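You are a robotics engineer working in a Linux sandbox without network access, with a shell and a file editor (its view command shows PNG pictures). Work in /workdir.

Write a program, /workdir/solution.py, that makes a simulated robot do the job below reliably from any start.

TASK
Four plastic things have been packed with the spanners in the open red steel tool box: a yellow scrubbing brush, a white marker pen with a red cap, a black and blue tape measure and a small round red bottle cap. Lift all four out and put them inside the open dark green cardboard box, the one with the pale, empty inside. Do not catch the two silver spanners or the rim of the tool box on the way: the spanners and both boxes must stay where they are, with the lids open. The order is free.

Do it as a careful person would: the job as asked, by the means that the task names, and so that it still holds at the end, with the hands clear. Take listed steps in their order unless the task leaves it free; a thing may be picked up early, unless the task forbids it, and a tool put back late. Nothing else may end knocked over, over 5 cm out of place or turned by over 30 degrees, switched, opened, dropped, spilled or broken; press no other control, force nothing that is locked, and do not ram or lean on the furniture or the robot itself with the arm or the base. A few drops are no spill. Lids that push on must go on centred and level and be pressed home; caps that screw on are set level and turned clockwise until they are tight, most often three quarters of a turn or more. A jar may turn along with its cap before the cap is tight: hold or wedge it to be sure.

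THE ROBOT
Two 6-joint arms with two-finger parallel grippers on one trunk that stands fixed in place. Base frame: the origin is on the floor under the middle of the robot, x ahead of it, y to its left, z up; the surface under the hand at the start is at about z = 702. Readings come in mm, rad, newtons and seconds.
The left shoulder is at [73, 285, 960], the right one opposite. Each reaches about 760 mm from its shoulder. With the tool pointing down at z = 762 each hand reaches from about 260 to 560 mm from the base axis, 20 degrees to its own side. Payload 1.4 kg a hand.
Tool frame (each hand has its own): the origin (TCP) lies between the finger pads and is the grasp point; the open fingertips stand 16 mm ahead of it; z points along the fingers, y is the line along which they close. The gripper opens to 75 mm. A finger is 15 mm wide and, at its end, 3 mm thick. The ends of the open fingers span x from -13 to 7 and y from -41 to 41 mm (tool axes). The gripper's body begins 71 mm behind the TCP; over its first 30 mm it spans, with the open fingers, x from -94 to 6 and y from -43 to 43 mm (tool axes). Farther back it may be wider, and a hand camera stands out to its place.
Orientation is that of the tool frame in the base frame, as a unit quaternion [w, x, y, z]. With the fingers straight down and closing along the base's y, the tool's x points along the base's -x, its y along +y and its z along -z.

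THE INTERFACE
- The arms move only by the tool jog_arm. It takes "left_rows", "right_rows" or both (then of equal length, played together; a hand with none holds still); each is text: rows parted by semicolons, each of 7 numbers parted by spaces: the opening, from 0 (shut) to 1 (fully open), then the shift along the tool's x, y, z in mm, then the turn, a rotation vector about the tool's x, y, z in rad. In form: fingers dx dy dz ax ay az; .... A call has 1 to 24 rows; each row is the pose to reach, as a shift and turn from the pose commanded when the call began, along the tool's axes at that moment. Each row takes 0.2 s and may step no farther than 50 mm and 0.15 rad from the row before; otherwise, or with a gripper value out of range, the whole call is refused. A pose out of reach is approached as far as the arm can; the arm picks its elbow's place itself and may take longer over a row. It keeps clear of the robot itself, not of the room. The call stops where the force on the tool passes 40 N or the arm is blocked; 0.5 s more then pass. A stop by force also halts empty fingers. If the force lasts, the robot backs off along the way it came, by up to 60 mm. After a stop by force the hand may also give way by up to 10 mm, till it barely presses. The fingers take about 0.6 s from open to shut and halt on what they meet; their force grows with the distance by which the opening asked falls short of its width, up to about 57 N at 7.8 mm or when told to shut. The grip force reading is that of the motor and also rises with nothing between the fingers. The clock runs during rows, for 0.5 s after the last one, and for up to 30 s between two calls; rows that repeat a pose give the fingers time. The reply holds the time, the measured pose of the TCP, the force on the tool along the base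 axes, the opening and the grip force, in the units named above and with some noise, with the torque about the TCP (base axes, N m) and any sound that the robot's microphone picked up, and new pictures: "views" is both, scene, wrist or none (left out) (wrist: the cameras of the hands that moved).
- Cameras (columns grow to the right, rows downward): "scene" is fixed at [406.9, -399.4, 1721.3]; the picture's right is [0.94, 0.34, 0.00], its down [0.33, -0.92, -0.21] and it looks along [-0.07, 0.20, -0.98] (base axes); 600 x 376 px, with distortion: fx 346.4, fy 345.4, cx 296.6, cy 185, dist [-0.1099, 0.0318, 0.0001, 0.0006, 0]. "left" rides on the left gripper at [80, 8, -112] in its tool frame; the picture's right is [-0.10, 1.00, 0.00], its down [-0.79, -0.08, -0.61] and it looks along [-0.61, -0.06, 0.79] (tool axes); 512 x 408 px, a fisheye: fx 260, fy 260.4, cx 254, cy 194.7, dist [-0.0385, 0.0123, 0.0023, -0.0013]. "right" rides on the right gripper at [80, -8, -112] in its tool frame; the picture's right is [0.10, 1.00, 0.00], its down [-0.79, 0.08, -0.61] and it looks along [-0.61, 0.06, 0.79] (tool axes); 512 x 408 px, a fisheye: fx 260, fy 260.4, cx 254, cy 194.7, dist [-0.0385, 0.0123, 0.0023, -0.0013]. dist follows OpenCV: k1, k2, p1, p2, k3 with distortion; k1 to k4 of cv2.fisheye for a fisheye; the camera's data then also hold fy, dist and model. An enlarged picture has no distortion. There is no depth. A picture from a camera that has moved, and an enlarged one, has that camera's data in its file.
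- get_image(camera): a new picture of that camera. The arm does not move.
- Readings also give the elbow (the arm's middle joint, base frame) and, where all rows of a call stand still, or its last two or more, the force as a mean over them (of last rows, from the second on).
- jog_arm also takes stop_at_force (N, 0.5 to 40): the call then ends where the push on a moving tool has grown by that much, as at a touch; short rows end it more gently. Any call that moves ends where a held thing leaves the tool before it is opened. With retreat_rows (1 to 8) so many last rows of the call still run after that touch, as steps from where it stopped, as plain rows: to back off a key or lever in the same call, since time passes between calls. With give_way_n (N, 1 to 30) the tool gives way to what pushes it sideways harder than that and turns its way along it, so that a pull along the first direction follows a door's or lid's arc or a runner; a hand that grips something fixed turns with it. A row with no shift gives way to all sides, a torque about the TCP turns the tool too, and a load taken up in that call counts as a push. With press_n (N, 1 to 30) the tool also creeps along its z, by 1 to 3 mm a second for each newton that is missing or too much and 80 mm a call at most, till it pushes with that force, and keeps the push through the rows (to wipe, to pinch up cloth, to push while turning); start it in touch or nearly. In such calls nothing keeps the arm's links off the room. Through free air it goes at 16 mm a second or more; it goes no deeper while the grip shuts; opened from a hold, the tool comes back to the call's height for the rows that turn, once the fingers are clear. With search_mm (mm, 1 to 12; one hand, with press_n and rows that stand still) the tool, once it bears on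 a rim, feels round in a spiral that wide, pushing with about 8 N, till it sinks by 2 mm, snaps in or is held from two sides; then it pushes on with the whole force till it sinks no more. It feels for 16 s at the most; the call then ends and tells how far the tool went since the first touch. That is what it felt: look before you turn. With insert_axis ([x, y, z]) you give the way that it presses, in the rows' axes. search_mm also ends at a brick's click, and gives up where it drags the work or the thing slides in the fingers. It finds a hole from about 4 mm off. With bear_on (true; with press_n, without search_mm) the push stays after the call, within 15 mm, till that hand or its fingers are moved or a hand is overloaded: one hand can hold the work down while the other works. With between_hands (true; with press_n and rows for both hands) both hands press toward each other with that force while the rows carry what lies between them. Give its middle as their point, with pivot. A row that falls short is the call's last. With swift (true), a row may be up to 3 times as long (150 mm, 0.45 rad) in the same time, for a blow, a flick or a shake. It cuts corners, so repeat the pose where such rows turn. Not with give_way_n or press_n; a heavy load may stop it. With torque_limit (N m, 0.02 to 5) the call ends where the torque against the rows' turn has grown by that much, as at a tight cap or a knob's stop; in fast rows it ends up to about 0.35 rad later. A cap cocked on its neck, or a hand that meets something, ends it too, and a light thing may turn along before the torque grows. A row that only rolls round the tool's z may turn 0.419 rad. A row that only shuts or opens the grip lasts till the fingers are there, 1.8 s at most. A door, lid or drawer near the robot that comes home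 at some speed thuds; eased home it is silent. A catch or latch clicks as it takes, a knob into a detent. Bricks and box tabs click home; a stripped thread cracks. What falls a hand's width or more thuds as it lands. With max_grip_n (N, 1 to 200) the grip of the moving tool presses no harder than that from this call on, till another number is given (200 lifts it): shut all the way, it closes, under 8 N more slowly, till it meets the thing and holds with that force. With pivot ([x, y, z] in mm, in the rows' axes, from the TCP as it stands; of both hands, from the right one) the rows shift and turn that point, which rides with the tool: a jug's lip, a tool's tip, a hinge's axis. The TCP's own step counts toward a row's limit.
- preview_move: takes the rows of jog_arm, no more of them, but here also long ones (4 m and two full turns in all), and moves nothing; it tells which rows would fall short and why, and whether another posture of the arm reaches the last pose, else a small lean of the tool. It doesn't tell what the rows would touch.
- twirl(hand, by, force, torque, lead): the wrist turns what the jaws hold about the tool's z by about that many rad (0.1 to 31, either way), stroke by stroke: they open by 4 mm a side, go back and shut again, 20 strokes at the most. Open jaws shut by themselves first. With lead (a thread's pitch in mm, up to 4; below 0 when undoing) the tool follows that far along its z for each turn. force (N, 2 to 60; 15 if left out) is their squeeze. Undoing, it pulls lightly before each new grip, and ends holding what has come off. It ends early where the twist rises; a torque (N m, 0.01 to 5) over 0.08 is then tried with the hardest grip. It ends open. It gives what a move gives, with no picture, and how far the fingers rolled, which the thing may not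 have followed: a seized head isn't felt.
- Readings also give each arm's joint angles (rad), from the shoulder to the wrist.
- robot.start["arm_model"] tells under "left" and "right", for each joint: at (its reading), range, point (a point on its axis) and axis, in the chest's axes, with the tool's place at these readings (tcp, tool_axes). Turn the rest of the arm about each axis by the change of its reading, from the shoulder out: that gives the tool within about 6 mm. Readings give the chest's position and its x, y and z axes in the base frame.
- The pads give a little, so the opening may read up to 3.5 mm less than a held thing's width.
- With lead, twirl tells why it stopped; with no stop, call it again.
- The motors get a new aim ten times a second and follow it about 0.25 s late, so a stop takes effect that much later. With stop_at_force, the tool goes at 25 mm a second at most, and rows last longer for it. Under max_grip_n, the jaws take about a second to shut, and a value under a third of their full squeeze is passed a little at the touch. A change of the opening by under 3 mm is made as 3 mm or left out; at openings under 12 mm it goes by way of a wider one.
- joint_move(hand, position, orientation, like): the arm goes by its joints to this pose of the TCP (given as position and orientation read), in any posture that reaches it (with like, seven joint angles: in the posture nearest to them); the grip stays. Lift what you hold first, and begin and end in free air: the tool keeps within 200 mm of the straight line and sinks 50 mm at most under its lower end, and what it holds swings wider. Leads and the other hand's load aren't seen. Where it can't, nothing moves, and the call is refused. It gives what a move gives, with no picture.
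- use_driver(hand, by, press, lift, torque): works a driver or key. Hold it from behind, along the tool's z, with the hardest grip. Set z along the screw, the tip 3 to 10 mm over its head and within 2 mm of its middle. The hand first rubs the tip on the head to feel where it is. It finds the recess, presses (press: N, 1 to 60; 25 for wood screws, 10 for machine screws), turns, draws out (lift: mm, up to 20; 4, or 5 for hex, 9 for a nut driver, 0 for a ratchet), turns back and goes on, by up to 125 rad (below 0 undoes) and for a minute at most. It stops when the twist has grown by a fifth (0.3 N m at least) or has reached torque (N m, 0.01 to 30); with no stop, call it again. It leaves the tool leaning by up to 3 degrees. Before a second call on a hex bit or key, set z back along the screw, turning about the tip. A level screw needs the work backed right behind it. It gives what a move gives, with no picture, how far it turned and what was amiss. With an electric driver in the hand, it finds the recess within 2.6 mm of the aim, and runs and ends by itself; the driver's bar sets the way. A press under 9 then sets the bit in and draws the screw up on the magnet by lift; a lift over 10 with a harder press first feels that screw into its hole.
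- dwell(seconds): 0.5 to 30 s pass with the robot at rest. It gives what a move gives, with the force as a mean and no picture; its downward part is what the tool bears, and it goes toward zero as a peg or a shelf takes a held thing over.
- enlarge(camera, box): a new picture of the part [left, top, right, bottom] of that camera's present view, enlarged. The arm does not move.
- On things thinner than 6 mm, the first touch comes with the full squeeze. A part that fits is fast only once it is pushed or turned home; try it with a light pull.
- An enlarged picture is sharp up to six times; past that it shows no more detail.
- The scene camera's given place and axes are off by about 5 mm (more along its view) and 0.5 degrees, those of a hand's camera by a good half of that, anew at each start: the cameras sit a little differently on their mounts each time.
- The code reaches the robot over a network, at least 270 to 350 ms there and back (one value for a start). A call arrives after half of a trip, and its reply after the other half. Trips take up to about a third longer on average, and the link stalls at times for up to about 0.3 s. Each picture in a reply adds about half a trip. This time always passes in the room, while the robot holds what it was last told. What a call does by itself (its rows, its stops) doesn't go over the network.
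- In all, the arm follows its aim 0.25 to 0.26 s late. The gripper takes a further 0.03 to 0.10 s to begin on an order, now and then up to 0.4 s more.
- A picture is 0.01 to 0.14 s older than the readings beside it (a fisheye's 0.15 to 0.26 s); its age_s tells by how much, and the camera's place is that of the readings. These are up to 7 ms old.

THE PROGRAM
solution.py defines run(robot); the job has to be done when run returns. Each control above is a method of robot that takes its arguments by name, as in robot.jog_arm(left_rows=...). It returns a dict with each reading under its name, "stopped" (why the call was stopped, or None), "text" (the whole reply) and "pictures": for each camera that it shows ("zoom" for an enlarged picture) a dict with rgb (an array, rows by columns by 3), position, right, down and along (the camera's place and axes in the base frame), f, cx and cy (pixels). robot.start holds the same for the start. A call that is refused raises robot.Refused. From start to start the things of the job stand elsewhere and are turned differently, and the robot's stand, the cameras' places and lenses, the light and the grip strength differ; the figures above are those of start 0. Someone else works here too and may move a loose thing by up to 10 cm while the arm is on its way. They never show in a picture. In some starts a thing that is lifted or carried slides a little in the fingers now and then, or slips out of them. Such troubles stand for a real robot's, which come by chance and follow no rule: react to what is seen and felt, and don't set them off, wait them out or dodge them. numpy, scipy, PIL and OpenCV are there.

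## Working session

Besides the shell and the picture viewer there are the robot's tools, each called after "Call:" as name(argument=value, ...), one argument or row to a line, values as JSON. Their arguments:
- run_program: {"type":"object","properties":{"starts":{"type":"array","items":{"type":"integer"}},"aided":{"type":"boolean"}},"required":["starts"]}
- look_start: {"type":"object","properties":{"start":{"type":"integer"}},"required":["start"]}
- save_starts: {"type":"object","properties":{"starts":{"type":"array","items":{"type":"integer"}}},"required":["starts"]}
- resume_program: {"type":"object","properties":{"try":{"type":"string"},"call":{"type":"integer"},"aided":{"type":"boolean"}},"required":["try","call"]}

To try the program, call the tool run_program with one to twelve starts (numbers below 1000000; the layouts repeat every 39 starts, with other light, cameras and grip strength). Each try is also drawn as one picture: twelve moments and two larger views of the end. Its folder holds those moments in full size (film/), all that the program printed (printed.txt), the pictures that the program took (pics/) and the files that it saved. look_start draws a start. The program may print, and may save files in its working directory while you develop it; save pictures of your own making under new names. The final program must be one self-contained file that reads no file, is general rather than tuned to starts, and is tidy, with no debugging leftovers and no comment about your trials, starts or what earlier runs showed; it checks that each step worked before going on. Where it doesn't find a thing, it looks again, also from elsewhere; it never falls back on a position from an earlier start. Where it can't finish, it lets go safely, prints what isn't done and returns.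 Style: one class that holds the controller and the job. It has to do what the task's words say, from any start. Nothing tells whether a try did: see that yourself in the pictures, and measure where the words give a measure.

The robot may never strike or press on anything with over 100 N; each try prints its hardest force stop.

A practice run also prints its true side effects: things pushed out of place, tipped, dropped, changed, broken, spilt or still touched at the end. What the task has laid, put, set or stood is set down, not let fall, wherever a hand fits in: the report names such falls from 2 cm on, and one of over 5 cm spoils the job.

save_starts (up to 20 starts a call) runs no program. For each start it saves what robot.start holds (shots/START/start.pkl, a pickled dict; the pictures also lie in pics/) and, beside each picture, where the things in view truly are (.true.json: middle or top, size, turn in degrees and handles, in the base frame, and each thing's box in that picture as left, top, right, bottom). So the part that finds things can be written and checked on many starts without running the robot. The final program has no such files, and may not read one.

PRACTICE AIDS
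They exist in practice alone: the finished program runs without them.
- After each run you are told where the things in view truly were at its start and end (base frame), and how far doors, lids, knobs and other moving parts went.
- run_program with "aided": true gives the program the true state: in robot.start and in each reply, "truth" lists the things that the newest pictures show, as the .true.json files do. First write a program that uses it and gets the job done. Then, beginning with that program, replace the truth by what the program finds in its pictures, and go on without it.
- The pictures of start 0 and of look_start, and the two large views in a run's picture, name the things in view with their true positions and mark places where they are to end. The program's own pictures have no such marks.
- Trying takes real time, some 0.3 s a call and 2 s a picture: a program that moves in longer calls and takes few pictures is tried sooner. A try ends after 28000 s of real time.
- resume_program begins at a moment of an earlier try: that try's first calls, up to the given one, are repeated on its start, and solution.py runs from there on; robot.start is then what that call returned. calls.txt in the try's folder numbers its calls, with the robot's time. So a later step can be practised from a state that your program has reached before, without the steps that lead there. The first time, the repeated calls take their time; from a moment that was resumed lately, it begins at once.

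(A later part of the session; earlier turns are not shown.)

View /workdir/v/a.png

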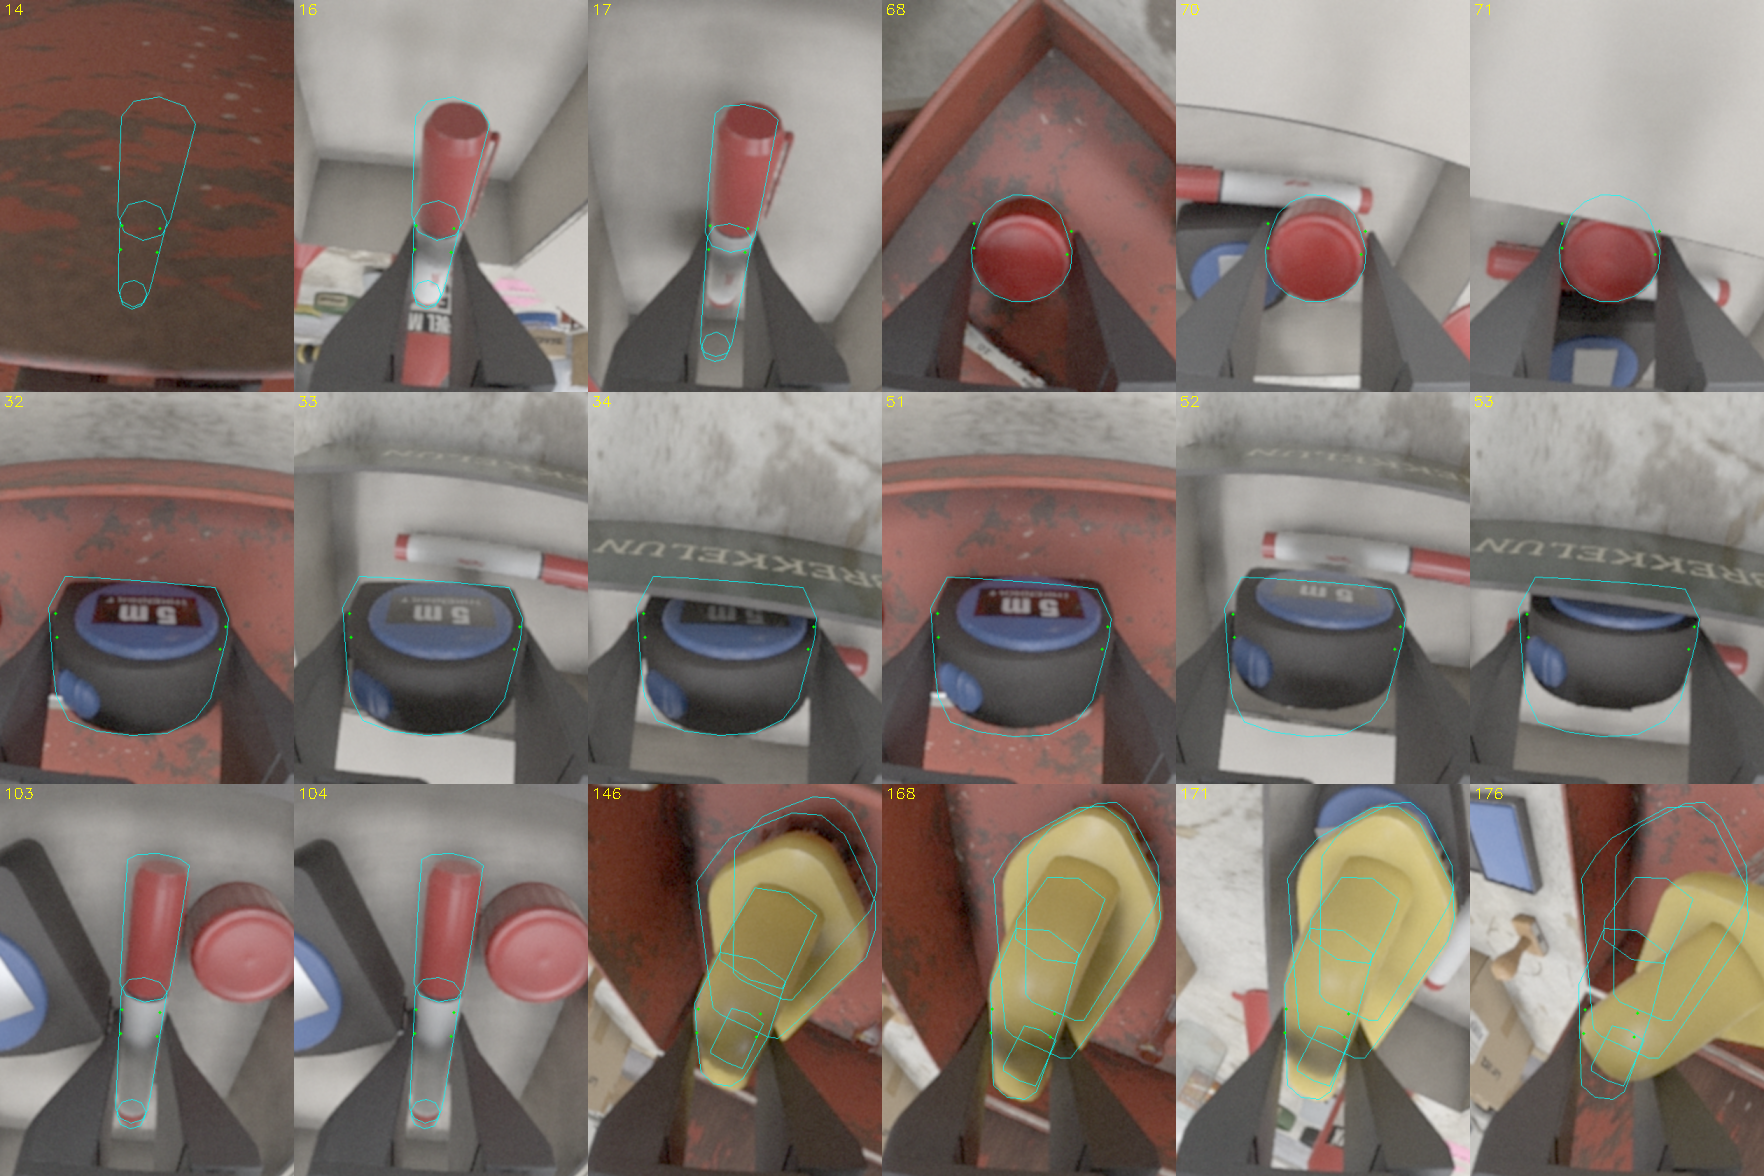

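```bash
cd /workdir; wc -l src/*.py solution.py; ls . dev runs 2>/dev/null
```

```text
   373 src/a_geom.py
   369 src/b_see.py
   145 src/c_ctrl.py
   380 src/d_plan.py
   280 src/e_look.py
   202 src/f_act.py
  1775 solution.py
  3524 total
.:
dev
kin0.py
pics
runs
shots
solution.py
src
src_v1
start0
tab.py
v

dev:
base.py
build.py
calls.py
cam.py
collect.py
ed.py
fake.py
feas.py
feas2.py
hard.py
held.py
lib.py
mont.py
p1.py
p2.py
p3.py
reg0.py
rep.py
sum.py
t_box.py
t_box2.py
t_clue.py
t_clue2.py
t_clue3.py
t_fing.py
t_fing2.py
t_fit.py
t_grasp.py
t_hard.py
t_paths.py
t_plan.py
t_reg.py
t_route.py
t_sheet.py
t_shift.py
t_show.py
t_start.py
t_tape.py
t_trace.py
wire.py
wrap.py

runs:
003_start3
004_start3
005_start3
006_start0
006_start1
006_start18
006_start2
006_start22
006_start26
006_start28
006_start29
006_start33
006_start34
006_start37
006_start8
007_start0
008_start18
008_start41
009_start103
009_start18
009_start41
```

```bash
cd /workdir; cat src/a_geom.py
```

```text
"""Move the four plastic things from the red tool box into the green cardboard box.

The scene camera maps the bench. Each hand picture is matched against that map, which tells where the hand
truly is. Grasps, places and paths are chosen for the room they leave round the arm, and each step is checked.
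Units are mm and rad; poses are 4 x 4 matrices in the base frame.
"""
from itertools import product
from types import SimpleNamespace as Record

import cv2
import numpy as np
from scipy.optimize import least_squares
from scipy.spatial import ConvexHull
from scipy.spatial.transform import Rotation

cv2.ipp.setUseIPP(False)        # OpenCV's own template matching is far quicker on small pictures

DEG = np.pi / 180
BENCH, FLOOR = 702.0, 705.0     # heights of the bench and of the floor of either box
RANDOM = np.random.default_rng(0)


# ---------------------------------------------------------------------------------------------------- poses

def turn(axis, angle):
    angle = np.asarray(angle, float)
    i, j = (axis + 1) % 3, (axis + 2) % 3
    T = np.zeros(angle.shape + (4, 4))
    T[..., axis, axis] = T[..., 3, 3] = 1
    T[..., i, i] = T[..., j, j] = np.cos(angle)
    T[..., j, i] = np.sin(angle)
    T[..., i, j] = -T[..., j, i]
    return T


def shift(x=0.0, y=0.0, z=0.0):
    T = np.zeros(np.broadcast(x, y, z).shape + (4, 4)) + np.eye(4)
    T[..., 0, 3], T[..., 1, 3], T[..., 2, 3] = x, y, z
    return T


def planar(x, y, yaw, z=0.0):
    return shift(x, y, z) @ turn(2, yaw)


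def inverse(T):
    return np.linalg.inv(T)


def apply(T, points):
    return np.asarray(points)[..., :3] @ T[..., :3, :3].swapaxes(-1, -2) + T[..., None, :3, 3]


def twist_of(T):
    return np.r_[T[:3, 3], Rotation.from_matrix(T[:3, :3]).as_rotvec()]


def pose_of(twist):
    T = shift(*twist[:3])
    T[:3, :3] = cv2.Rodrigues(np.array(twist[3:], float))[0]
    return T


def yaw_of(T):
    return np.arctan2(T[..., 1, 0], T[..., 0, 0])


def grid(*axes):
    return np.array(list(product(*axes)), float).T


# ------------------------------------------------------------------------------------------------- the arms

HANDS = ('right', 'left')
SIDE = {'right': 1, 'left': -1}
LIMITS = np.array([[-2.4, 2.4], [-1.3, 2.0], [0.5, 3.0], [-1.53, 1.53], [0.4, 2.74], [-2.05, 2.05]])
LEVER = np.array([450.0, 450.0, 350.0, 250.0, 200.0, 130.0])    # how far the hand sweeps per rad of each joint
STIFFNESS = np.array([80.0, 80.0, 80.0, 10.0, 10.0, 10.0])      # N m per rad
PARKED = np.array([-1.2, -0.35, 1.75, 1.35, np.pi / 2, 0.0])
DOWN = turn(1, np.pi)
FLANGE = turn(1, np.pi / 2) @ shift(44, 0, 166.3)
FULL_OPENING = 75.0
TIP = 16.0


def other_than(hand):
    return HANDS[hand == 'right']


def link_poses(hand, q):
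    """Poses of upper arm, forearm, the two wrist links and the tool."""
    s, q = SIDE[hand], np.moveaxis(np.asarray(q, float), -1, 0)
    upper = shift(60, -300 * s, 960) @ turn(2, s * q[0]) @ shift(20) @ turn(1, q[1])
    fore = upper @ shift(z=264) @ turn(1, q[2] - np.pi / 2)
    wrist = fore @ shift(245, 0, 60) @ turn(1, q[3])
    knuckle = wrist @ shift(74) @ turn(2, s * (np.pi / 2 - q[4]))
    return upper, fore, wrist, knuckle, knuckle @ turn(0, s * q[5]) @ FLANGE


def tool_pose(hand, q):
    return link_poses(hand, q)[-1]


def joints_for(hand, T):
    """Elbow-up joint angles for tool poses; a pose beyond reach comes out with the elbow straight."""
    s = SIDE[hand]
    W = shift(-60, 300 * s, -960) @ T @ inverse(FLANGE)
    azimuth = np.arctan2(W[..., 1, 3], W[..., 0, 3])
    W = turn(2, -azimuth) @ W
    pitch = np.arctan2(-W[..., 2, 0], W[..., 0, 0])
    out, up = W[..., 0, 3] - 20 - 74 * np.cos(pitch), W[..., 2, 3] + 74 * np.sin(pitch)
    a, b = 264.0, np.hypot(245, 60)
    bend = np.arccos(np.clip((out ** 2 + up ** 2 - a * a - b * b) / (2 * a * b), -1, 1))
    shoulder = np.arctan2(out, up) - np.arctan2(b * np.sin(bend), a + b * np.cos(bend))
    elbow = bend + np.arctan2(60, 245)
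    return np.stack([s * azimuth, shoulder, elbow, pitch - shoulder - elbow + np.pi / 2,
                     np.pi / 2 - s * np.arcsin(np.clip(W[..., 1, 0], -1, 1)),
                     s * np.arctan2(-W[..., 1, 2], W[..., 1, 1])], -1)


def sag(hand, q):
    """How far one newton that hangs at the tool pulls each joint off its aim."""
    heights = tool_pose(hand, q + np.vstack([np.zeros(6), 1e-3 * np.eye(6)]))[:, 2, 3]
    return (heights[1:] - heights[0]) / STIFFNESS


def resample(path, step):
    """The same path through joint space, in even steps."""
    path = np.asarray(path, float)
    length = np.r_[0, np.cumsum(np.linalg.norm(np.diff(path, axis=0) * LEVER, axis=1))]
    at = np.linspace(0, length[-1], int(length[-1] / step) + 2)
    return np.stack([np.interp(at, length, column) for column in path.T], 1)


def beads(radius, *corners, gap=12.0):
    """Balls (x, y, z, radius) strung along a line through the corners."""
    corners = np.array(corners, float)
    points = [corners[:1]] + [np.linspace(a, b, int(np.linalg.norm(b - a) / gap + 1.9))[1:]
                              for a, b in zip(corners[:-1], corners[1:])]
    points = np.vstack(points)
    return np.c_[points, np.full(len(points), radius)]


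def hand_balls(hand, opening):
    """Fingertips, rest of the fingers, gripper body and camera as balls in the tool frame."""
    def both(*strings):
        balls = np.vstack(strings) + [0, opening / 2, 0, 0]
        return np.vstack([balls, balls * [1, -1, 1, 1]])
    tips = both(beads(1.5, (4.5, 8, -12), (4.5, 1.5, 14.5), (-4, 1.5, 14.5), (-26, 3, -12), gap=7),
                beads(1.5, (4.5, 1.5, 4), (4.5, 1.5, -8)))
    fingers = both(beads(3, (3, 9, -21), (3, 23, -52), (-91, 23, -53), (-62, 8, -41), (-35, 3, -21)),
                   beads(3, (3, 23, -63), (-91, 23, -63), gap=16), beads(3, (-20, 7, -20), (-22, 17, -42)),
                   beads(3, (3, 3, -22), (3, 3, -52)), beads(3, (-91, 3, -53), (-91, 12, -53)))
    rail = [(1, -38), (1, 38), (-89, 38), (-89, -38), (1, -38)]
    body = np.vstack([beads(5, *[(x, y, z) for x, y in rail], gap=16) for z in (-68, -81)]
                     + [beads(29, (-44, 0, -95), (-44, 0, -170), gap=15), beads(14, (-83, 0, -86), (-83, 0, -98))])
    y = -8 * SIDE[hand]
    return [tips, fingers, body, np.vstack([beads(7, (-12, 0, -122), (70, y, -122)), [[88, y, -122, 19]]])]


LINK_BALLS = [beads(44, (0, 0, 60), (0, 0, 264), gap=35),
              np.vstack([beads(37, (10, 0, 55), (215, 0, 60), gap=25), [[0, 0, 0, 52]]]),
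              np.array([[0, 0, 0, 44], [22, 0, 18, 42], [42, 0, 42, 36]], float),
              np.array([[0, 0, 10, 33], [0, 0, 28, 35], [0, 0, 46, 37]], float)]


# --------------------------------------------------------------------------------------- room between things

FAR = 60.0      # gaps wider than this are all alike


def solid(T, low, high, pad=0.0, tag='', round_=False):
    """A block (or upright cylinder) that spans low to high in the frame T, thickened by pad."""
    low, high = np.array(low, float), np.array(high, float)
    return Record(frame=inverse(T @ shift(*(low + high) / 2)), half=(high - low) / 2, pad=pad, tag=tag, round=round_)


def gaps(groups, solids):
    """Gap of each group of balls, given as (poses, balls), to each solid: an array of poses x groups x solids."""
    frames = np.array([s.frame for s in solids], np.float32)
    half = np.array([s.half for s in solids], np.float32)
    pad = np.array([s.pad for s in solids], np.float32)
    round_ = np.array([s.round for s in solids])
    result = np.full((len(groups[0][0]), len(groups), len(solids)), FAR, np.float32)
    for g, (poses, balls) in enumerate(groups):
        poses, balls = poses.astype(np.float32), balls.astype(np.float32)
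        middle = np.append((balls[:, :3].min(0) + balls[:, :3].max(0)) / 2, np.float32(1))
        span = (np.linalg.norm(balls[:, :3] - middle[:3], axis=1) + balls[:, 3]).max()
        rough = ((poses @ middle) @ frames[:, :3].reshape(-1, 4).T).reshape(len(poses), -1, 3)
        rough = np.maximum(np.abs(rough) - half, 0)
        near = np.argwhere(np.einsum('psi,psi->ps', rough, rough) < (span + pad + FAR) ** 2)
        columns = np.vstack([balls[:, :3].T, np.ones(len(balls), np.float32)])
        for p, s in (near[i:i + 1500].T for i in range(0, len(near), 1500)):
            d = np.abs((frames[s, :3] @ poses[p]).reshape(-1, 4) @ columns).reshape(len(p), 3, -1)
            discs = round_[s]
            if discs.any():
                d[discs, 0], d[discs, 1] = np.hypot(d[discs, 0], d[discs, 1]), 0
            d -= half[s][:, :, None]
            inside = np.minimum(d.max(1), 0)
            np.maximum(d, 0, out=d)
            distance = np.sqrt(np.einsum('pik,pik->pk', d, d)) + inside - balls[:, 3]
            result[p, g, s] = np.minimum(distance.min(1) - pad[s], FAR)
    return result


def risk(gap, scale=15.0):
    """Cost of a gap: about 1 at the given scale, rising fast below it."""
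    floor = scale / 4
    return (scale / np.maximum(gap, floor)) ** 2 - (scale / FAR) ** 2 + 4 * np.maximum(floor - gap, 0)


# ---------------------------------------------------------------------------------- shapes of boxes and things

STEEL_HALF, STEEL_RIM = (192.5, 121.5), 778.0
STEEL_LID = shift(0, 124, STEEL_RIM) @ turn(0, -100 * DEG)      # the lid lies along -y of this frame
CARD_HALF, CARD_RIM = (111.0, 76.0), 773.0
CARD_LID = shift(0, 76, 775) @ turn(0, -150 * DEG)


def walls(T, half, low, high, thick, tag, middle=0.0):
    x, y = half
    T = T @ shift(y=middle)
    return [solid(T, (*a, low), (*b, high), tag=tag) for a, b in (
        ((-x, -y), (thick[0] - x, y)), ((x - thick[0], -y), (x, y)),
        ((-x, -y), (x, thick[1] - y)), ((-x, y - thick[1]), (x, y)))]


def steel_solids(T):
    lid = T @ STEEL_LID
    return (walls(T, STEEL_HALF, BENCH, STEEL_RIM, (4, 4), 'steel')
            + walls(lid, (194, 124), 0, 26, (5, 5), 'steel', -123)
            + [solid(lid, (-194, -247, 22), (194, 1, 27), tag='steel'),
               solid(lid, (-75, -140, 27), (75, -105, 65), tag='steel')]
            + [solid(lid, (x - 22, -257, 0), (x + 22, -247, 24), tag='steel') for x in (-140, 140)]
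            + [solid(T, (x - 16, -135, 740), (x + 16, -122, 795), tag='steel') for x in (-140, 140)])


def card_solids(T):
    lid = T @ CARD_LID
    ears = [lid @ shift(s * 111, -153) @ turn(2, s * 15 * DEG) @ shift(s * 23) for s in (-1, 1)]
    return (walls(T, CARD_HALF, BENCH, CARD_RIM, (5, 2), 'card')
            + [solid(lid, (-112, -154, -1), (112, 0, 2), tag='card lid'),
               solid(lid, (-112, -155, -66), (112, -152, 0), tag='card lid')]
            + [solid(ear, (-23, -3, -62), (23, 3, -8), tag='card lid') for ear in ears])


TRUNK = [solid(shift(), (-60, -415, 825), (172, 415, 893), tag='trunk'),
         solid(shift(), (-35, -35, 893), (35, 35, 1700), tag='trunk', round_=True)]


def arm_solids(hand, q):
    upper, fore, _, _, tool = link_poses(hand, q)
    return [solid(upper, (0, 0, 0), (0, 0, 264), 50), solid(fore, (0, 0, 50), (265, 0, 50), 50),
            solid(tool, (-85, -50, -250), (0, 50, 0), 20), solid(tool, (0, 0, -122), (90, 0, -122), 25)]


def hand_solids(tool, opening):
    """What the hand hides from its own camera."""
    solids = [solid(tool, (-94, -66, -200), (7, 66, -58))]
    for side, (z0, z1, back, thick) in product((-1, 1), (
            (4, 16, -14, 5), (-8, 4, -23, 8), (-20, -8, -34, 12), (-32, -20, -50, 16), (-45, -32, -70, 21),
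            (-60, -45, -94, 27))):
        y = sorted((side * (opening / 2 - 1), side * (opening / 2 + thick)))
        solids.append(solid(tool, (back, y[0], z0), (7, y[1], z1)))
    return solids


def loop(a, b, count=16):
    angle = np.arange(count) * 2 * np.pi / count
    return np.c_[a * np.cos(angle), b * np.sin(angle)]


def prism(outline, axis, *levels):
    """The outline repeated at these levels along the axis."""
    return np.vstack([np.insert(np.asarray(outline, float), axis, level, 1) for level in levels])


def rim(*corners):
    return beads(0, *[(x, y, 0) for x, y in corners + corners[:1]], gap=15)[:-1, :2]


def hold(point, axis, width, rolls=(0,), cost=0.0, skews=(0,), flat=True):
    """Where the pads go, along which line they close, and by how much the tool may be rolled or skewed off it."""
    return Record(point=np.array([point], float), axis=np.array(axis, float), width=width, rolls=rolls, cost=cost,
                  skews=skews, flat=flat)


def spanner(length, head):
    x = length / 2 - head / 2
    return Record(parts=[(1, prism(rim((-x, -5), (x, -5), (x, 5), (-x, 5)), 2, 2, 5)),
                         (0.4, prism(loop(head * 0.35, head * 0.35, 8) - [x + head * 0.15, 0], 2, 0, 7)),
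                         (0.6, prism(loop(head / 2, head / 2, 8) + [x, 0], 2, 0, 7))],
                  clues=('white',), rests=[shift()], blocks=[(0, 1), (2,)])


BRUSH_BLOCK = rim((-81, -17), (-75, -23), (45, -31.5), (58, -26), (78, -8), (81.5, 0), (78, 8), (58, 26), (45, 31.5),
                  (-75, 23), (-81, 17))
TAPE_SIDE = rim((-35, 0), (35, 0), (36, 30), (31, 48), (24, 61), (13, 65), (0, 66), (-13, 64), (-24, 56), (-32, 44),
                (-36, 28))
LYING = [turn(0, 90 * DEG), turn(0, -90 * DEG)]

# parts: convex pieces, each with a tone for each clue; blocks: which parts share a collision block; rests: ways to lie still
SHAPES = {
    'tape measure': Record(
        clues=('dark',), parts=[(1, prism(TAPE_SIDE, 1, -15, 15))],
        blocks=[(0,)], rests=[shift()] + LYING, force=45, weight=1.5, yaw_step=45,
        holds=[hold((x, 0, 45), (0, 1, 0), 32, (-8, 0, 8), abs(x) / 25, (-24, -12, 0, 12, 24)) for x in (-13, 0, 13)]
        + [hold((0, 0, 33), (0, 0, 1), 66, cost=1), hold((-1, 0, 34), (1, 0, 0), 68, (-8, 0, 8), 5)]),
    'marker pen': Record(
        clues=('white', 'red'),
        parts=[((1, 0), prism(loop(8.4, 8.4, 8), 0, *np.linspace(-60, 18, 6))),
               ((0, 1), prism(loop(9.2, 9.2, 8), 0, *np.linspace(20, 67.5, 4))),
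               ((0, 1), prism(loop(7.5, 7.5, 8), 0, -67.5, -61))],
        blocks=[(0, 1, 2)], rests=[shift()], force=30, weight=0.2, yaw_step=180,
        holds=[hold((x, 0, 0), (0, 1, 0), 16.5, (-12, -6, 0, 6, 12), abs(x) / 30, (-12, 0, 12), False)
               for x in (-45, -25, -3, 35)]),
    'bottle cap': Record(
        clues=('red',), parts=[(1, prism(loop(20, 20), 2, -11, 11))],
        blocks=[(0,)], rests=[shift(), LYING[0]], force=18, weight=0.1, yaw_step=15,
        holds=[hold((0, 0, 0), (np.cos(a), np.sin(a), 0), 40, (-8, 0, 8)) for a in np.arange(12) * 15 * DEG]
        + [hold((0, 0, 0), (0, 0, 1), 22)]),
    'brush': Record(
        clues=('yellow',),
        parts=[(0, prism(BRUSH_BLOCK * 0.9, 2, 0, 12)), (1, prism(BRUSH_BLOCK, 2, 24, 37)),
               (1, np.vstack([prism(loop(13, 9.5, 8) + [0, 74], 0, *np.linspace(-52, 33, 5)),
                                     prism(loop(9, 12, 6) - [62, 0], 2, 66), prism(loop(9, 12, 6) + [46, 0], 2, 62)])),
               (1, prism(loop(9, 12, 6) - [63, 0], 2, 38, 66)),
               (1, prism(loop(9, 12, 6) + [50, 0], 2, 38, 62))],
        blocks=[(0, 1), (2, 3, 4)], rests=[shift(), turn(0, 112 * DEG), turn(0, -112 * DEG)], force=50, weight=1.0, yaw_step=180,
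        holds=[hold((3, 0, 73), (0, 1, 0), 26, (-45, -33, -22, -11, 0, 11, 22, 33, 45), 0, (-10, 0, 10), False),
               hold((0, 0, 74), (0, 0, 1), 20, (-20, 0, 20), 1, flat=False)]),
    'long spanner': spanner(174, 30),
    'short spanner': spanner(141, 23),
    'bottle': Record(
        clues=('ruddy', 'dark'),
        parts=[((1, 0), np.vstack([prism(loop(36, 36), 2, 0, 135), prism(loop(18, 18), 2, 172)])),
               ((0, 3), prism(loop(19, 19), 2, 174, 194))], blocks=[(0, 1)], rests=[shift()]),
}
TO_MOVE = ('marker pen', 'tape measure', 'bottle cap', 'brush')     # the tall brush would bar the way if it came sooner
TO_FIND = ('brush', 'tape measure', 'marker pen', 'bottle cap', 'long spanner', 'short spanner')
ROUND = ('bottle cap', 'bottle')


def corners_of(name):
    return np.vstack([points for _, points in SHAPES[name].parts])


def balls_of(name, T):
    points = apply(T, corners_of(name))
    return np.c_[points, np.ones(len(points))]


def filling_of(name):
    """Balls on and inside the thing, so that it can't straddle another unnoticed."""
    points = np.vstack([part + np.array(inward) * (part.mean(0) - part) for _, part in SHAPES[name].parts
                        for inward in (0, (0, 1, 0), (0.5, 0, 0.5), (0.2, 0.5, 0))])
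    points = np.unique(points.round(), axis=0)
    return np.c_[points, np.ones(len(points))]


def thing_solids(name, T, tag=None):
    shape = SHAPES[name]
    clouds = [np.vstack([shape.parts[i][1] for i in block]) for block in shape.blocks]
    return [solid(T, c.min(0), c.max(0), tag=tag or name, round_=name in ROUND) for c in clouds]


def level_of(name, T):
    return apply(T, corners_of(name))[..., 2].min(-1)


def set_down(name, T, level):
    """The poses T, raised or lowered until the thing rests on that level."""
    return shift(z=level - level_of(name, T)) @ T
```

```bash
cd /workdir; cat src/b_see.py
```

```text
# ------------------------------------------------------------------------------------------------- pictures

def view_of(picture):
    pose = shift(*picture['position'])
    pose[:3, :3] = Rotation.from_matrix(np.transpose([picture[k] for k in ('right', 'down', 'along')])).as_matrix()
    return Record(rgb=np.asarray(picture['rgb'], np.float32), pose=pose, lens=picture)


def pixels(view, points):
    """Where the points show in the picture; those that the lens can't see come out far off it."""
    x, y, z = np.moveaxis((points - view.pose[:3, 3]) @ view.pose[:3, :3], -1, 0)
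    lens, k = view.lens, view.lens.get('dist')
    radius = np.hypot(x, y) + 1e-9
    angle = np.arctan2(radius, z)
    if lens.get('model') == 'fisheye':
        scale = angle * np.polyval([*k[::-1], 1], angle ** 2) / radius
        u, v = x * scale, y * scale
    else:
        u, v = x / np.maximum(z, 1), y / np.maximum(z, 1)
        if k is not None:
            r2 = u * u + v * v
            scale = np.polyval([k[4], k[1], k[0], 1], r2) + 2 * k[2] * v + 2 * k[3] * u
            u, v = u * scale + k[3] * r2, v * scale + k[2] * r2
    uv = np.stack([lens['cx'] + lens['f'] * u, lens['cy'] + lens.get('fy', lens['f']) * v], -1)
    return np.where(angle[..., None] < 1.03, uv, -99).astype(np.float32)


def framed(view, uv, margin=2):
    return ((uv > margin) & (uv < np.array(view.lens['rgb'].shape[1::-1]) - 1 - margin)).all(-1)


def lookup(image, uv):
    return cv2.remap(image, np.asarray(uv, np.float32), None, cv2.INTER_LINEAR)


def blur(image, sigma):
    return cv2.GaussianBlur(image, (0, 0), sigma)


def hidden(eye, points, solids, margin=0.0):
    """Which of the points lie behind or in a solid, seen from the eye."""
    rays = (points - eye).reshape(-1, 3).T.astype(np.float32)
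    result = np.zeros(rays.shape[1], bool)
    for s in solids:
        start, half = apply(s.frame, [eye]).T.astype(np.float32), np.float32(s.half + s.pad + margin)[:, None]
        if (np.abs(start) < half).all():
            continue
        rate = 1 / (s.frame[:3, :3].astype(np.float32) @ rays + 1e-6)
        a, b = (-half - start) * rate, (half - start) * rate
        result |= np.maximum(np.minimum(a, b).max(0), 0) < np.minimum(np.maximum(a, b).min(0), 1)
    return result.reshape(points.shape[:-1])


def in_sight(view, points, solids):
    return framed(view, pixels(view, points)) & ~hidden(view.pose[:3, 3], points, solids)


def climb(score, guesses, spread, rounds=12, count=96):
    """Random search from the guesses with shrinking steps: the best parameters and their score."""
    guesses = np.atleast_2d(np.array(guesses, float))
    values = score(guesses)
    for i in range(rounds):
        best = np.argsort(-values)[:max(12 - i, 3)]
        trials = guesses[np.resize(best, count)] + RANDOM.normal(size=(count, len(spread))) * spread * 0.75 ** i
        guesses, values = np.vstack([guesses[best], trials]), np.r_[values[best], score(trials)]
    return guesses[values.argmax()], values.max()


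def sheet_of(view, frame, half, step, blockers=()):
    """The picture as it falls on the plane z = 0 of the frame, and which of it is in plain sight."""
    x, y = np.meshgrid(np.arange(-half[0], half[0], step), np.arange(-half[1], half[1], step))
    points = apply(frame, np.stack([x, y, 0 * x], -1))
    eye, uv = view.pose[:3, 3], pixels(view, points)
    shrink = step * view.lens['f'] / np.linalg.norm(eye - frame[:3, 3])
    seen = framed(view, uv) & (lookup(view.rgb, uv).max(-1) > 3)
    covered = np.float32(hidden(eye, points[::2, ::2], blockers, 1.5))
    seen &= cv2.resize(covered, x.shape[::-1]) < 0.3
    return Record(rgb=lookup(blur(view.rgb, max(0.4 * shrink, 0.5)), uv), seen=np.float32(seen), points=points,
                  frame=frame, half=np.array(half), step=step, eye=apply(inverse(frame), [eye])[0], clues={})


def onto(sheet, poses, points):
    """Where the points of a model fall on the sheet, as columns and rows."""
    p = apply(inverse(sheet.frame) @ poses, points) - sheet.eye
    return (sheet.eye[:2] + p[..., :2] * sheet.eye[2] / np.maximum(-p[..., 2:], 12) + sheet.half) / sheet.step


# ----------------------------------------------------------------------- clues: what each pixel looks like

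def local_mean(sheet, image, reach):
    return blur(image * sheet.seen, reach / sheet.step) / (blur(sheet.seen, reach / sheet.step) + 1e-4)


def clue(sheet, kind):
    """From -1 to 1 for each pixel of the sheet: does it look like this kind of surface? 0 where it is hidden."""
    def usual(image, percent):
        return np.percentile(image[sheet.seen >= sheet.seen.max()][::7], percent)

    if kind not in sheet.clues:
        r, g, b = np.moveaxis(np.log(sheet.rgb + 4), -1, 0)
        if kind == 'ruddy':
            value = (r - g - 0.27) * 6
        elif kind == 'relief':
            value = (g - local_mean(sheet, g, 2.5 * sheet.step + 2)) * 8
        elif kind == 'crease':
            value = (blur(g, 0.6) - blur(g, 1.6)) * 25
        elif kind == 'plain':
            grain = np.abs(g - local_mean(sheet, g, 1.2 * sheet.step))
            value = np.minimum(1 - local_mean(sheet, np.minimum(grain / (usual(grain, 50) + 1e-4), 3), 4),
                               np.minimum((0.3 - np.abs(r - b)) * 8, (g - usual(g, 50) + 0.8) * 3))
        elif kind == 'yellow':
            value = (g - b - 0.6 * (r - g) - 0.3) * 6
        elif kind == 'white':
            value = np.minimum(np.minimum(0.36 - r + g, 0.4 - g + b) * 6, (g - usual(r, 50) + 0.4) * 5)
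        elif kind == 'dark':
            gloom = usual(r, 70) - r
            value = np.minimum((0.38 - r + g + 0.8 * (b - g) + 0.45 * np.clip(gloom - 0.7, 0, 1)) * 6, (gloom - 0.35) * 5)
            value = np.maximum(value, (b - r - 0.15) * 5)
        else:       # red plastic is a cooler and brighter red than the paint of the tool box
            tint = 0.6 * (r - g) + b - g
            glow = np.clip(r - local_mean(sheet, r, 30), -0.3, 0.6)
            value = 18 * (tint - max(usual(tint, 80), 0.2)) - 1.7 + 2.2 * glow + 9 * np.maximum(glow - 0.25, 0)
            value = np.minimum(value, (r - g - 0.27) * 6)
        sheet.clues[kind] = np.float32(np.clip(value, -1, 1)) * sheet.seen
    return sheet.clues[kind]


# -------------------------------------------------------------------------------- fitting models to a sheet

def paint(shape, spots, corner, size):
    """The model's tones on a canvas. A part with four corners is a face that shows from one side only."""
    canvas = np.zeros((size[1], size[0], len(shape.clues)), np.float32)
    spots, first = np.int32((spots - corner) * 16), 0
    for tone, points in shape.parts:
        spot, first = spots[first:first + len(points)], first + len(points)
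        if len(spot) > 4 or cv2.contourArea(spot, True) > 0:
            cv2.fillConvexPoly(canvas, cv2.convexHull(spot), tone, shift=4)
    return canvas


def scorer(sheet, shape):
    """A function that tells for each pose how well the model's tones agree with the clues (in square mm)."""
    clues = np.dstack([clue(sheet, kind) for kind in shape.clues])
    corners, size = np.vstack([points for _, points in shape.parts]), np.array(sheet.seen.shape[::-1])

    def score(poses):
        spots = onto(sheet, poses, corners)
        low, high = np.clip(spots.min(1), 0, size - 1).astype(int), np.clip(spots.max(1) + 2, 1, size).astype(int)
        return sheet.step ** 2 * np.array([np.vdot(paint(shape, s, a, b - a), clues[a[1]:b[1], a[0]:b[0]])
                                           for s, a, b in zip(spots, low, high)])
    return score


def search(sheet, shape, rest, yaw_step, cell, reach):
    """Poses (x, y, yaw in the sheet's frame) worth trying for the model, which stands at rest in that frame."""
    clues = np.dstack([clue(sheet, kind) for kind in shape.clues])
    corners = np.vstack([points for _, points in shape.parts])
    n, pad = int(cell / sheet.step / 2), int(reach / sheet.step)
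    padded = np.pad(clues, ((pad, pad + 2 * n), (pad, pad + 2 * n), (0, 0)))
    found = []
    for row, column in product(*[range(n, size + n - 1, 2 * n) for size in sheet.seen.shape]):
        window = padded[row - n:row + n + 2 * pad, column - n:column + n + 2 * pad]
        if (window > 0).sum() < 10:
            continue
        middle = np.array([column, row])
        for yaw in np.arange(0, 360, yaw_step) * DEG:
            T = sheet.frame @ planar(*(middle * sheet.step - sheet.half), yaw) @ rest
            spots = onto(sheet, T, corners)
            low = np.clip(spots.min(0) - middle, -pad, pad - 2).astype(int) + pad
            high = np.clip(spots.max(0) - middle + 2, 1 - pad, pad).astype(int) + pad
            canvas = paint(shape, spots, middle - pad + low, high - low)
            part = window[low[1]:high[1] + 2 * n, low[0]:high[0] + 2 * n]
            _, value, _, at = cv2.minMaxLoc(cv2.matchTemplate(part, canvas, cv2.TM_CCORR))
            found.append((value, *((middle - n + at) * sheet.step - sheet.half), yaw))
    return np.array(sorted(found, reverse=True)[:40]).reshape(-1, 4)[:, 1:]


def slide(sheet, shape, T, spread, guesses=((0, 0, 0),), rest=np.eye(4), rounds=10):
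    """The best fitting pose that a level shift and turn of T gives, and its score."""
    score = scorer(sheet, shape)
    size = np.abs(np.vstack([points for _, points in shape.parts])[:, :2]).max()
    level = planar(*T[:2, 3], yaw_of(sheet.frame), T[2, 3])

    def poses(p):
        return level @ planar(*p.T) @ inverse(level) @ T @ rest

    best, value = climb(lambda p: score(poses(p)), guesses, spread * np.array([1, 1, 1.3 / size]), rounds, 48)
    return poses(best), value


def face(T, tone, back, x, y):
    """A flat face that looks along the z of T, and its other side."""
    corners = apply(T, [(x[0], y[0], 0), (x[1], y[0], 0), (x[1], y[1], 0), (x[0], y[1], 0)])
    return [(tone, corners)] + ([(back, corners[::-1])] if back else [])


def block(T, low, high):
    return apply(T, grid(*zip(low, high)).T)


def judge(sheet, shape, T):
    """Which share of the model is in sight, and how well its worst clue and all its clues agree there (-1 to 1)."""
    spots = onto(sheet, T, np.vstack([points for _, points in shape.parts]))
    low = np.clip(spots.min(0), -1000, 1000)
    whole = np.abs(paint(shape, spots, low, np.clip(spots.max(0) - low + 2, 1, 1000).astype(int))).sum((0, 1))
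    canvas = paint(shape, spots, 0, sheet.seen.shape[::-1])
    shown = (np.abs(canvas) * sheet.seen[..., None]).sum((0, 1))
    agreed = np.array([np.vdot(canvas[..., i], clue(sheet, kind)) for i, kind in enumerate(shape.clues)])
    return shown.sum() / (whole.sum() + 1), (agreed / (shown + 1)).min(), agreed.sum() / (shown.sum() + 1)


def coarser(sheet, factor, kinds):
    def shrink(a):
        return cv2.resize(a, None, fx=1 / factor, fy=1 / factor, interpolation=cv2.INTER_AREA)
    return Record(**{**vars(sheet), 'step': sheet.step * factor, 'seen': shrink(sheet.seen),
                     'half': sheet.half - sheet.step * (factor - 1) / 2,
                     'clues': {kind: shrink(clue(sheet, kind)) for kind in kinds}})


def hunt(sheet, name, level):
    """Where the thing lies on that level, in any of the ways in which it can lie; None if it doesn't show."""
    shape, found = SHAPES[name], [(0, 0, None)]
    rough = coarser(sheet, max(int(3.5 / sheet.step), 1), shape.clues)
    around = shift(*np.ptp(corners_of(name), axis=0)[:2, None] * [[0.5, -0.5, 0, 0], [0, 0, 0.6, -0.6]])
    for i, rest in enumerate(shape.rests):
        rest = set_down(name, rest, level - sheet.frame[2, 3])
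        guesses = search(rough, shape, rest, 360 if name in ROUND and not i else 15, max(sheet.eye[2] / 4, 70), 150)
        if len(guesses):
            T, value = slide(sheet, shape, slide(sheet, shape, sheet.frame, 3, guesses, rest)[0], 2)
            shown, worst, agreed = judge(sheet, shape, T)
            beside = scorer(sheet, shape)(planar(*T[:2, 3], yaw_of(T)) @ around @ inverse(planar(*T[:2, 3], yaw_of(T))) @ T)
            if worst > 0.3 and shown * agreed > 0.33 and beside.max() < 0.7 * value:
                found.append((value * (0.85 if i else 1), i, T))
    return max(found)[2]


def recheck(view, name, T, blockers, least=0.12):
    """The thing's pose T as the view bears it out or puts it right; None if the thing is plainly not there."""
    shape, corners = SHAPES[name], apply(T, corners_of(name))
    middle = (corners.min(0) + corners.max(0)) / 2
    sheet = sheet_of(view, shift(*middle), np.ptp(corners[:, :2], axis=0) / 2 + 60, 1.0, blockers)
    shown, _, before = judge(sheet, shape, T)
    if shown < 0.35 or sheet.eye[2] < 30:
        return T
    fitted = slide(sheet, shape, T, 3)[0]
    agreed = judge(sheet, shape, fitted)[2]
    DEBUG('recheck', name, shown, before, agreed, (fitted - T)[:2, 3])
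    if max(agreed, before) < least:
        return None
    return fitted if agreed > max(before + 0.12, 0.45) else T


def shell(half, rim, thick, inner, floor, outer):
    """An open box as seen from above: its inner walls, its floor and those outer walls that face the eye."""
    (x, y), (dx, dy) = half, thick
    return (face(shift(z=rim), inner, None, (-x, x), (-y, y))
            + face(shift(z=FLOOR), floor, None, (dx - x, x - dx), (dy - y, y - dy))
            + [part for i, (a, b) in enumerate(((x, y), (y, x)) * 2) for part in
               face(turn(2, i * np.pi / 2) @ shift(y=-b) @ turn(0, np.pi / 2), outer, None, (-a, a), (BENCH, rim))])


def strip(tone, T, low, high):
    return [(tone, block(T, low, high))]


# ------------------------------------------------------------------------------- matching a view to the map

def matches(old, new, size, reach):
    """Points of the ground on the old sheet, and where the same pattern lies on the new one."""
    def pattern(sheet):
        red = np.log(sheet.rgb[..., 0] + 10)
        return np.clip(local_mean(sheet, red, 0.7 * sheet.step) - local_mean(sheet, red, 4 * sheet.step),
                       -0.15, 0.15) * sheet.seen
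    a, b = pattern(old), np.pad(pattern(new), reach)
    usable = cv2.blur(old.seen * new.seen, (2 * size + 1,) * 2, borderType=cv2.BORDER_CONSTANT) > 0.6
    usable[:size] = usable[-size:] = usable[:, :size] = usable[:, -size:] = False
    places, pairs = np.argwhere(usable[::5, ::5]) * 5, []
    for y, x in places[RANDOM.permutation(len(places))[:500]]:
        fit = cv2.matchTemplate(b[y - size:y + size + 2 * reach + 1, x - size:x + size + 2 * reach + 1],
                                a[y - size:y + size + 1, x - size:x + size + 1], cv2.TM_CCOEFF_NORMED)
        _, top, _, (i, j) = cv2.minMaxLoc(fit)
        if top > 0.5 and 0 < i < 2 * reach and 0 < j < 2 * reach:
            before, after = fit[[j, j - 1], [i - 1, i]], fit[[j, j + 1], [i + 1, i]]
            offset = np.array([i, j]) - reach + 0.5 * (after - before) / (2 * top - after - before + 1e-6)
            pairs.append((old.points[y, x], old.points[y, x] + old.frame[:3, :2] @ offset * old.step))
    return np.array(pairs).reshape(-1, 2, 3).transpose(1, 0, 2)


# ---------------------------------------------------------------------------------------------- fitting edges

def edges(*lines, gap=5.0):
    """Points along the lines, each paired with a point a little farther on."""
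    strings = [beads(0, *line, gap=gap)[:, :3] for line in lines]
    return np.stack([np.vstack([s[:-1] for s in strings]), np.vstack([s[1:] for s in strings])])


def oblong(x, y, z):
    return [(-x, -y, z), (x, -y, z), (x, y, z), (-x, y, z), (-x, -y, z)]


def trace(view, model, T, blockers, spread):
    """The pose near T at which the model's edges lie on edges of the picture, and the share that does.
    spread: how far to look along x, y, z and in turn (as a shift at the model's rim)."""
    model = model[:, in_sight(view, apply(T, model.mean(0) * [0.96, 0.96, 1]), blockers)]
    if model.shape[1] < 12:
        return T, 0.0
    shade = blur(np.log(view.rgb + 12), 0.8)
    gy, gx = np.gradient(shade, axis=(0, 1))
    tensor = np.dstack([(a * b).mean(-1) for a, b in ((gx, gx), (gx, gy), (gy, gy))])
    scale = view.lens['f'] / np.linalg.norm(apply(T, model[0]) - view.pose[:3, 3], axis=1).mean()
    spread = np.array(spread) / [1, 1, 1, np.abs(model[..., :2]).max()]
    x, y = np.moveaxis(np.diff(pixels(view, apply(T, model.swapaxes(0, 1))), axis=1)[:, 0], -1, 0)
    across = np.stack([y * y, -2 * x * y, x * x], -1) / (x * x + y * y + 1e-6)[:, None]

    def poses(p):
        return T @ planar(p[..., 0], p[..., 1], p[..., 3], p[..., 2])

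    def strength(p):
        energy = lookup(smooth, pixels(view, apply(poses(p), model.mean(0))))
        crossing = (energy * across).sum(-1)
        lead = np.sqrt(np.maximum(crossing, 0)) - np.sqrt(np.maximum(energy[..., 0] + energy[..., 2] - crossing, 0))
        return lead / (np.abs(lead) + 0.025)

    best = RANDOM.uniform(-1, 1, (400, 4)) * spread
    for width in (0.25, 0.1):
        smooth = blur(tensor, max(width * spread[0] * scale, 1))
        best = climb(lambda p: strength(p).mean(1), best, spread * 1.5 * width, 10)[0]
    return poses(best), (strength(best[None]) > 0.2).mean()


FINGER_LINES = ([(6, 37.5, 16), (6, 40.3, 16), (6, 43.1, 0), (6, 45.5, -12), (6, 53.2, -30), (6, 61.2, -49.5),
                 (6, 61.2, -62.5), (-40, 61.2, -62.5)], [(-37.9, 37.5, -32), (-25.3, 37.5, -12), (-8.6, 37.5, 12)])
FINGER_EDGES = edges(*[np.array(line) * [1, side, 1] for line in FINGER_LINES for side in (-1, 1)], gap=3)
GREEN = (-1.5, 0, 0)

# Each box: tones to find it by, edges to fit it by, and how coarse and how wide the search for it is
BOXES = {
    'steel': Record(
        half=STEEL_HALF, solids=steel_solids, clues=('ruddy', 'relief'), coarse=4, reach=520,
        parts=(shell(STEEL_HALF, STEEL_RIM, (2, 2), (1, -1), (1, 0), (1, -1))
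               + strip((1, -1), STEEL_LID, (-194, -247, 0), (194, -2, 26))
               + strip((-1, 3), shift(), (-185, 122.5, 777), (185, 125.5, 779))),
        edges=edges(oblong(191.5, 120.5, STEEL_RIM), oblong(190, 119, FLOOR + 1), gap=8),
        frame=block(shift(), (-215, -145, BENCH), (215, 145, STEEL_RIM))),
    'card': Record(
        half=CARD_HALF, solids=card_solids, clues=('relief', 'plain', 'crease'), coarse=2, reach=330,
        parts=(shell(CARD_HALF, CARD_RIM, (4, 1.5), (-0.7, 0.1, 0), (0, 0.2, 0), GREEN)
               + [part for low, high in (((-111, -76), (111, -75)), ((-111, 75), (111, 76)),
                                         ((-111, -76), (-109, 76)), ((109, -76), (111, 76)))
                  for part in strip((-0.7, 0, -2), shift(), (*low, CARD_RIM - 1), (*high, CARD_RIM))]
               + face(CARD_LID @ turn(1, np.pi), (0.7, 0.2, 0), GREEN, (-111, 111), (-153, -1))
               + face(CARD_LID @ shift(y=-153) @ turn(0, np.pi / 2), GREEN, (0, 0, 0), (-145, 145), (-64, 0))),
        edges=edges(oblong(110.5, 75.5, CARD_RIM), oblong(105.5, 73, FLOOR + 1),
                    apply(CARD_LID, [(-111, 0, -1.5), (-111, -153, -1.5), (111, -153, -1.5), (111, 0, -1.5)])),
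        frame=block(shift(), (-150, -115, BENCH), (150, 220, CARD_RIM))),
}


def bench_sheet(scene, blockers, level=CARD_RIM):
    """All of the bench that the arms can reach."""
    return sheet_of(scene, shift(560, -80, level), (460, 690), 3.0, blockers)


def find_box(sheet, box):
    rest = shift(z=-sheet.frame[2, 3])
    guesses = search(coarser(sheet, box.coarse, box.clues), box, rest, 8, 230, box.reach)
    return slide(sheet, box, sheet.frame, 5, guesses, rest)[0] if len(guesses) else None
```

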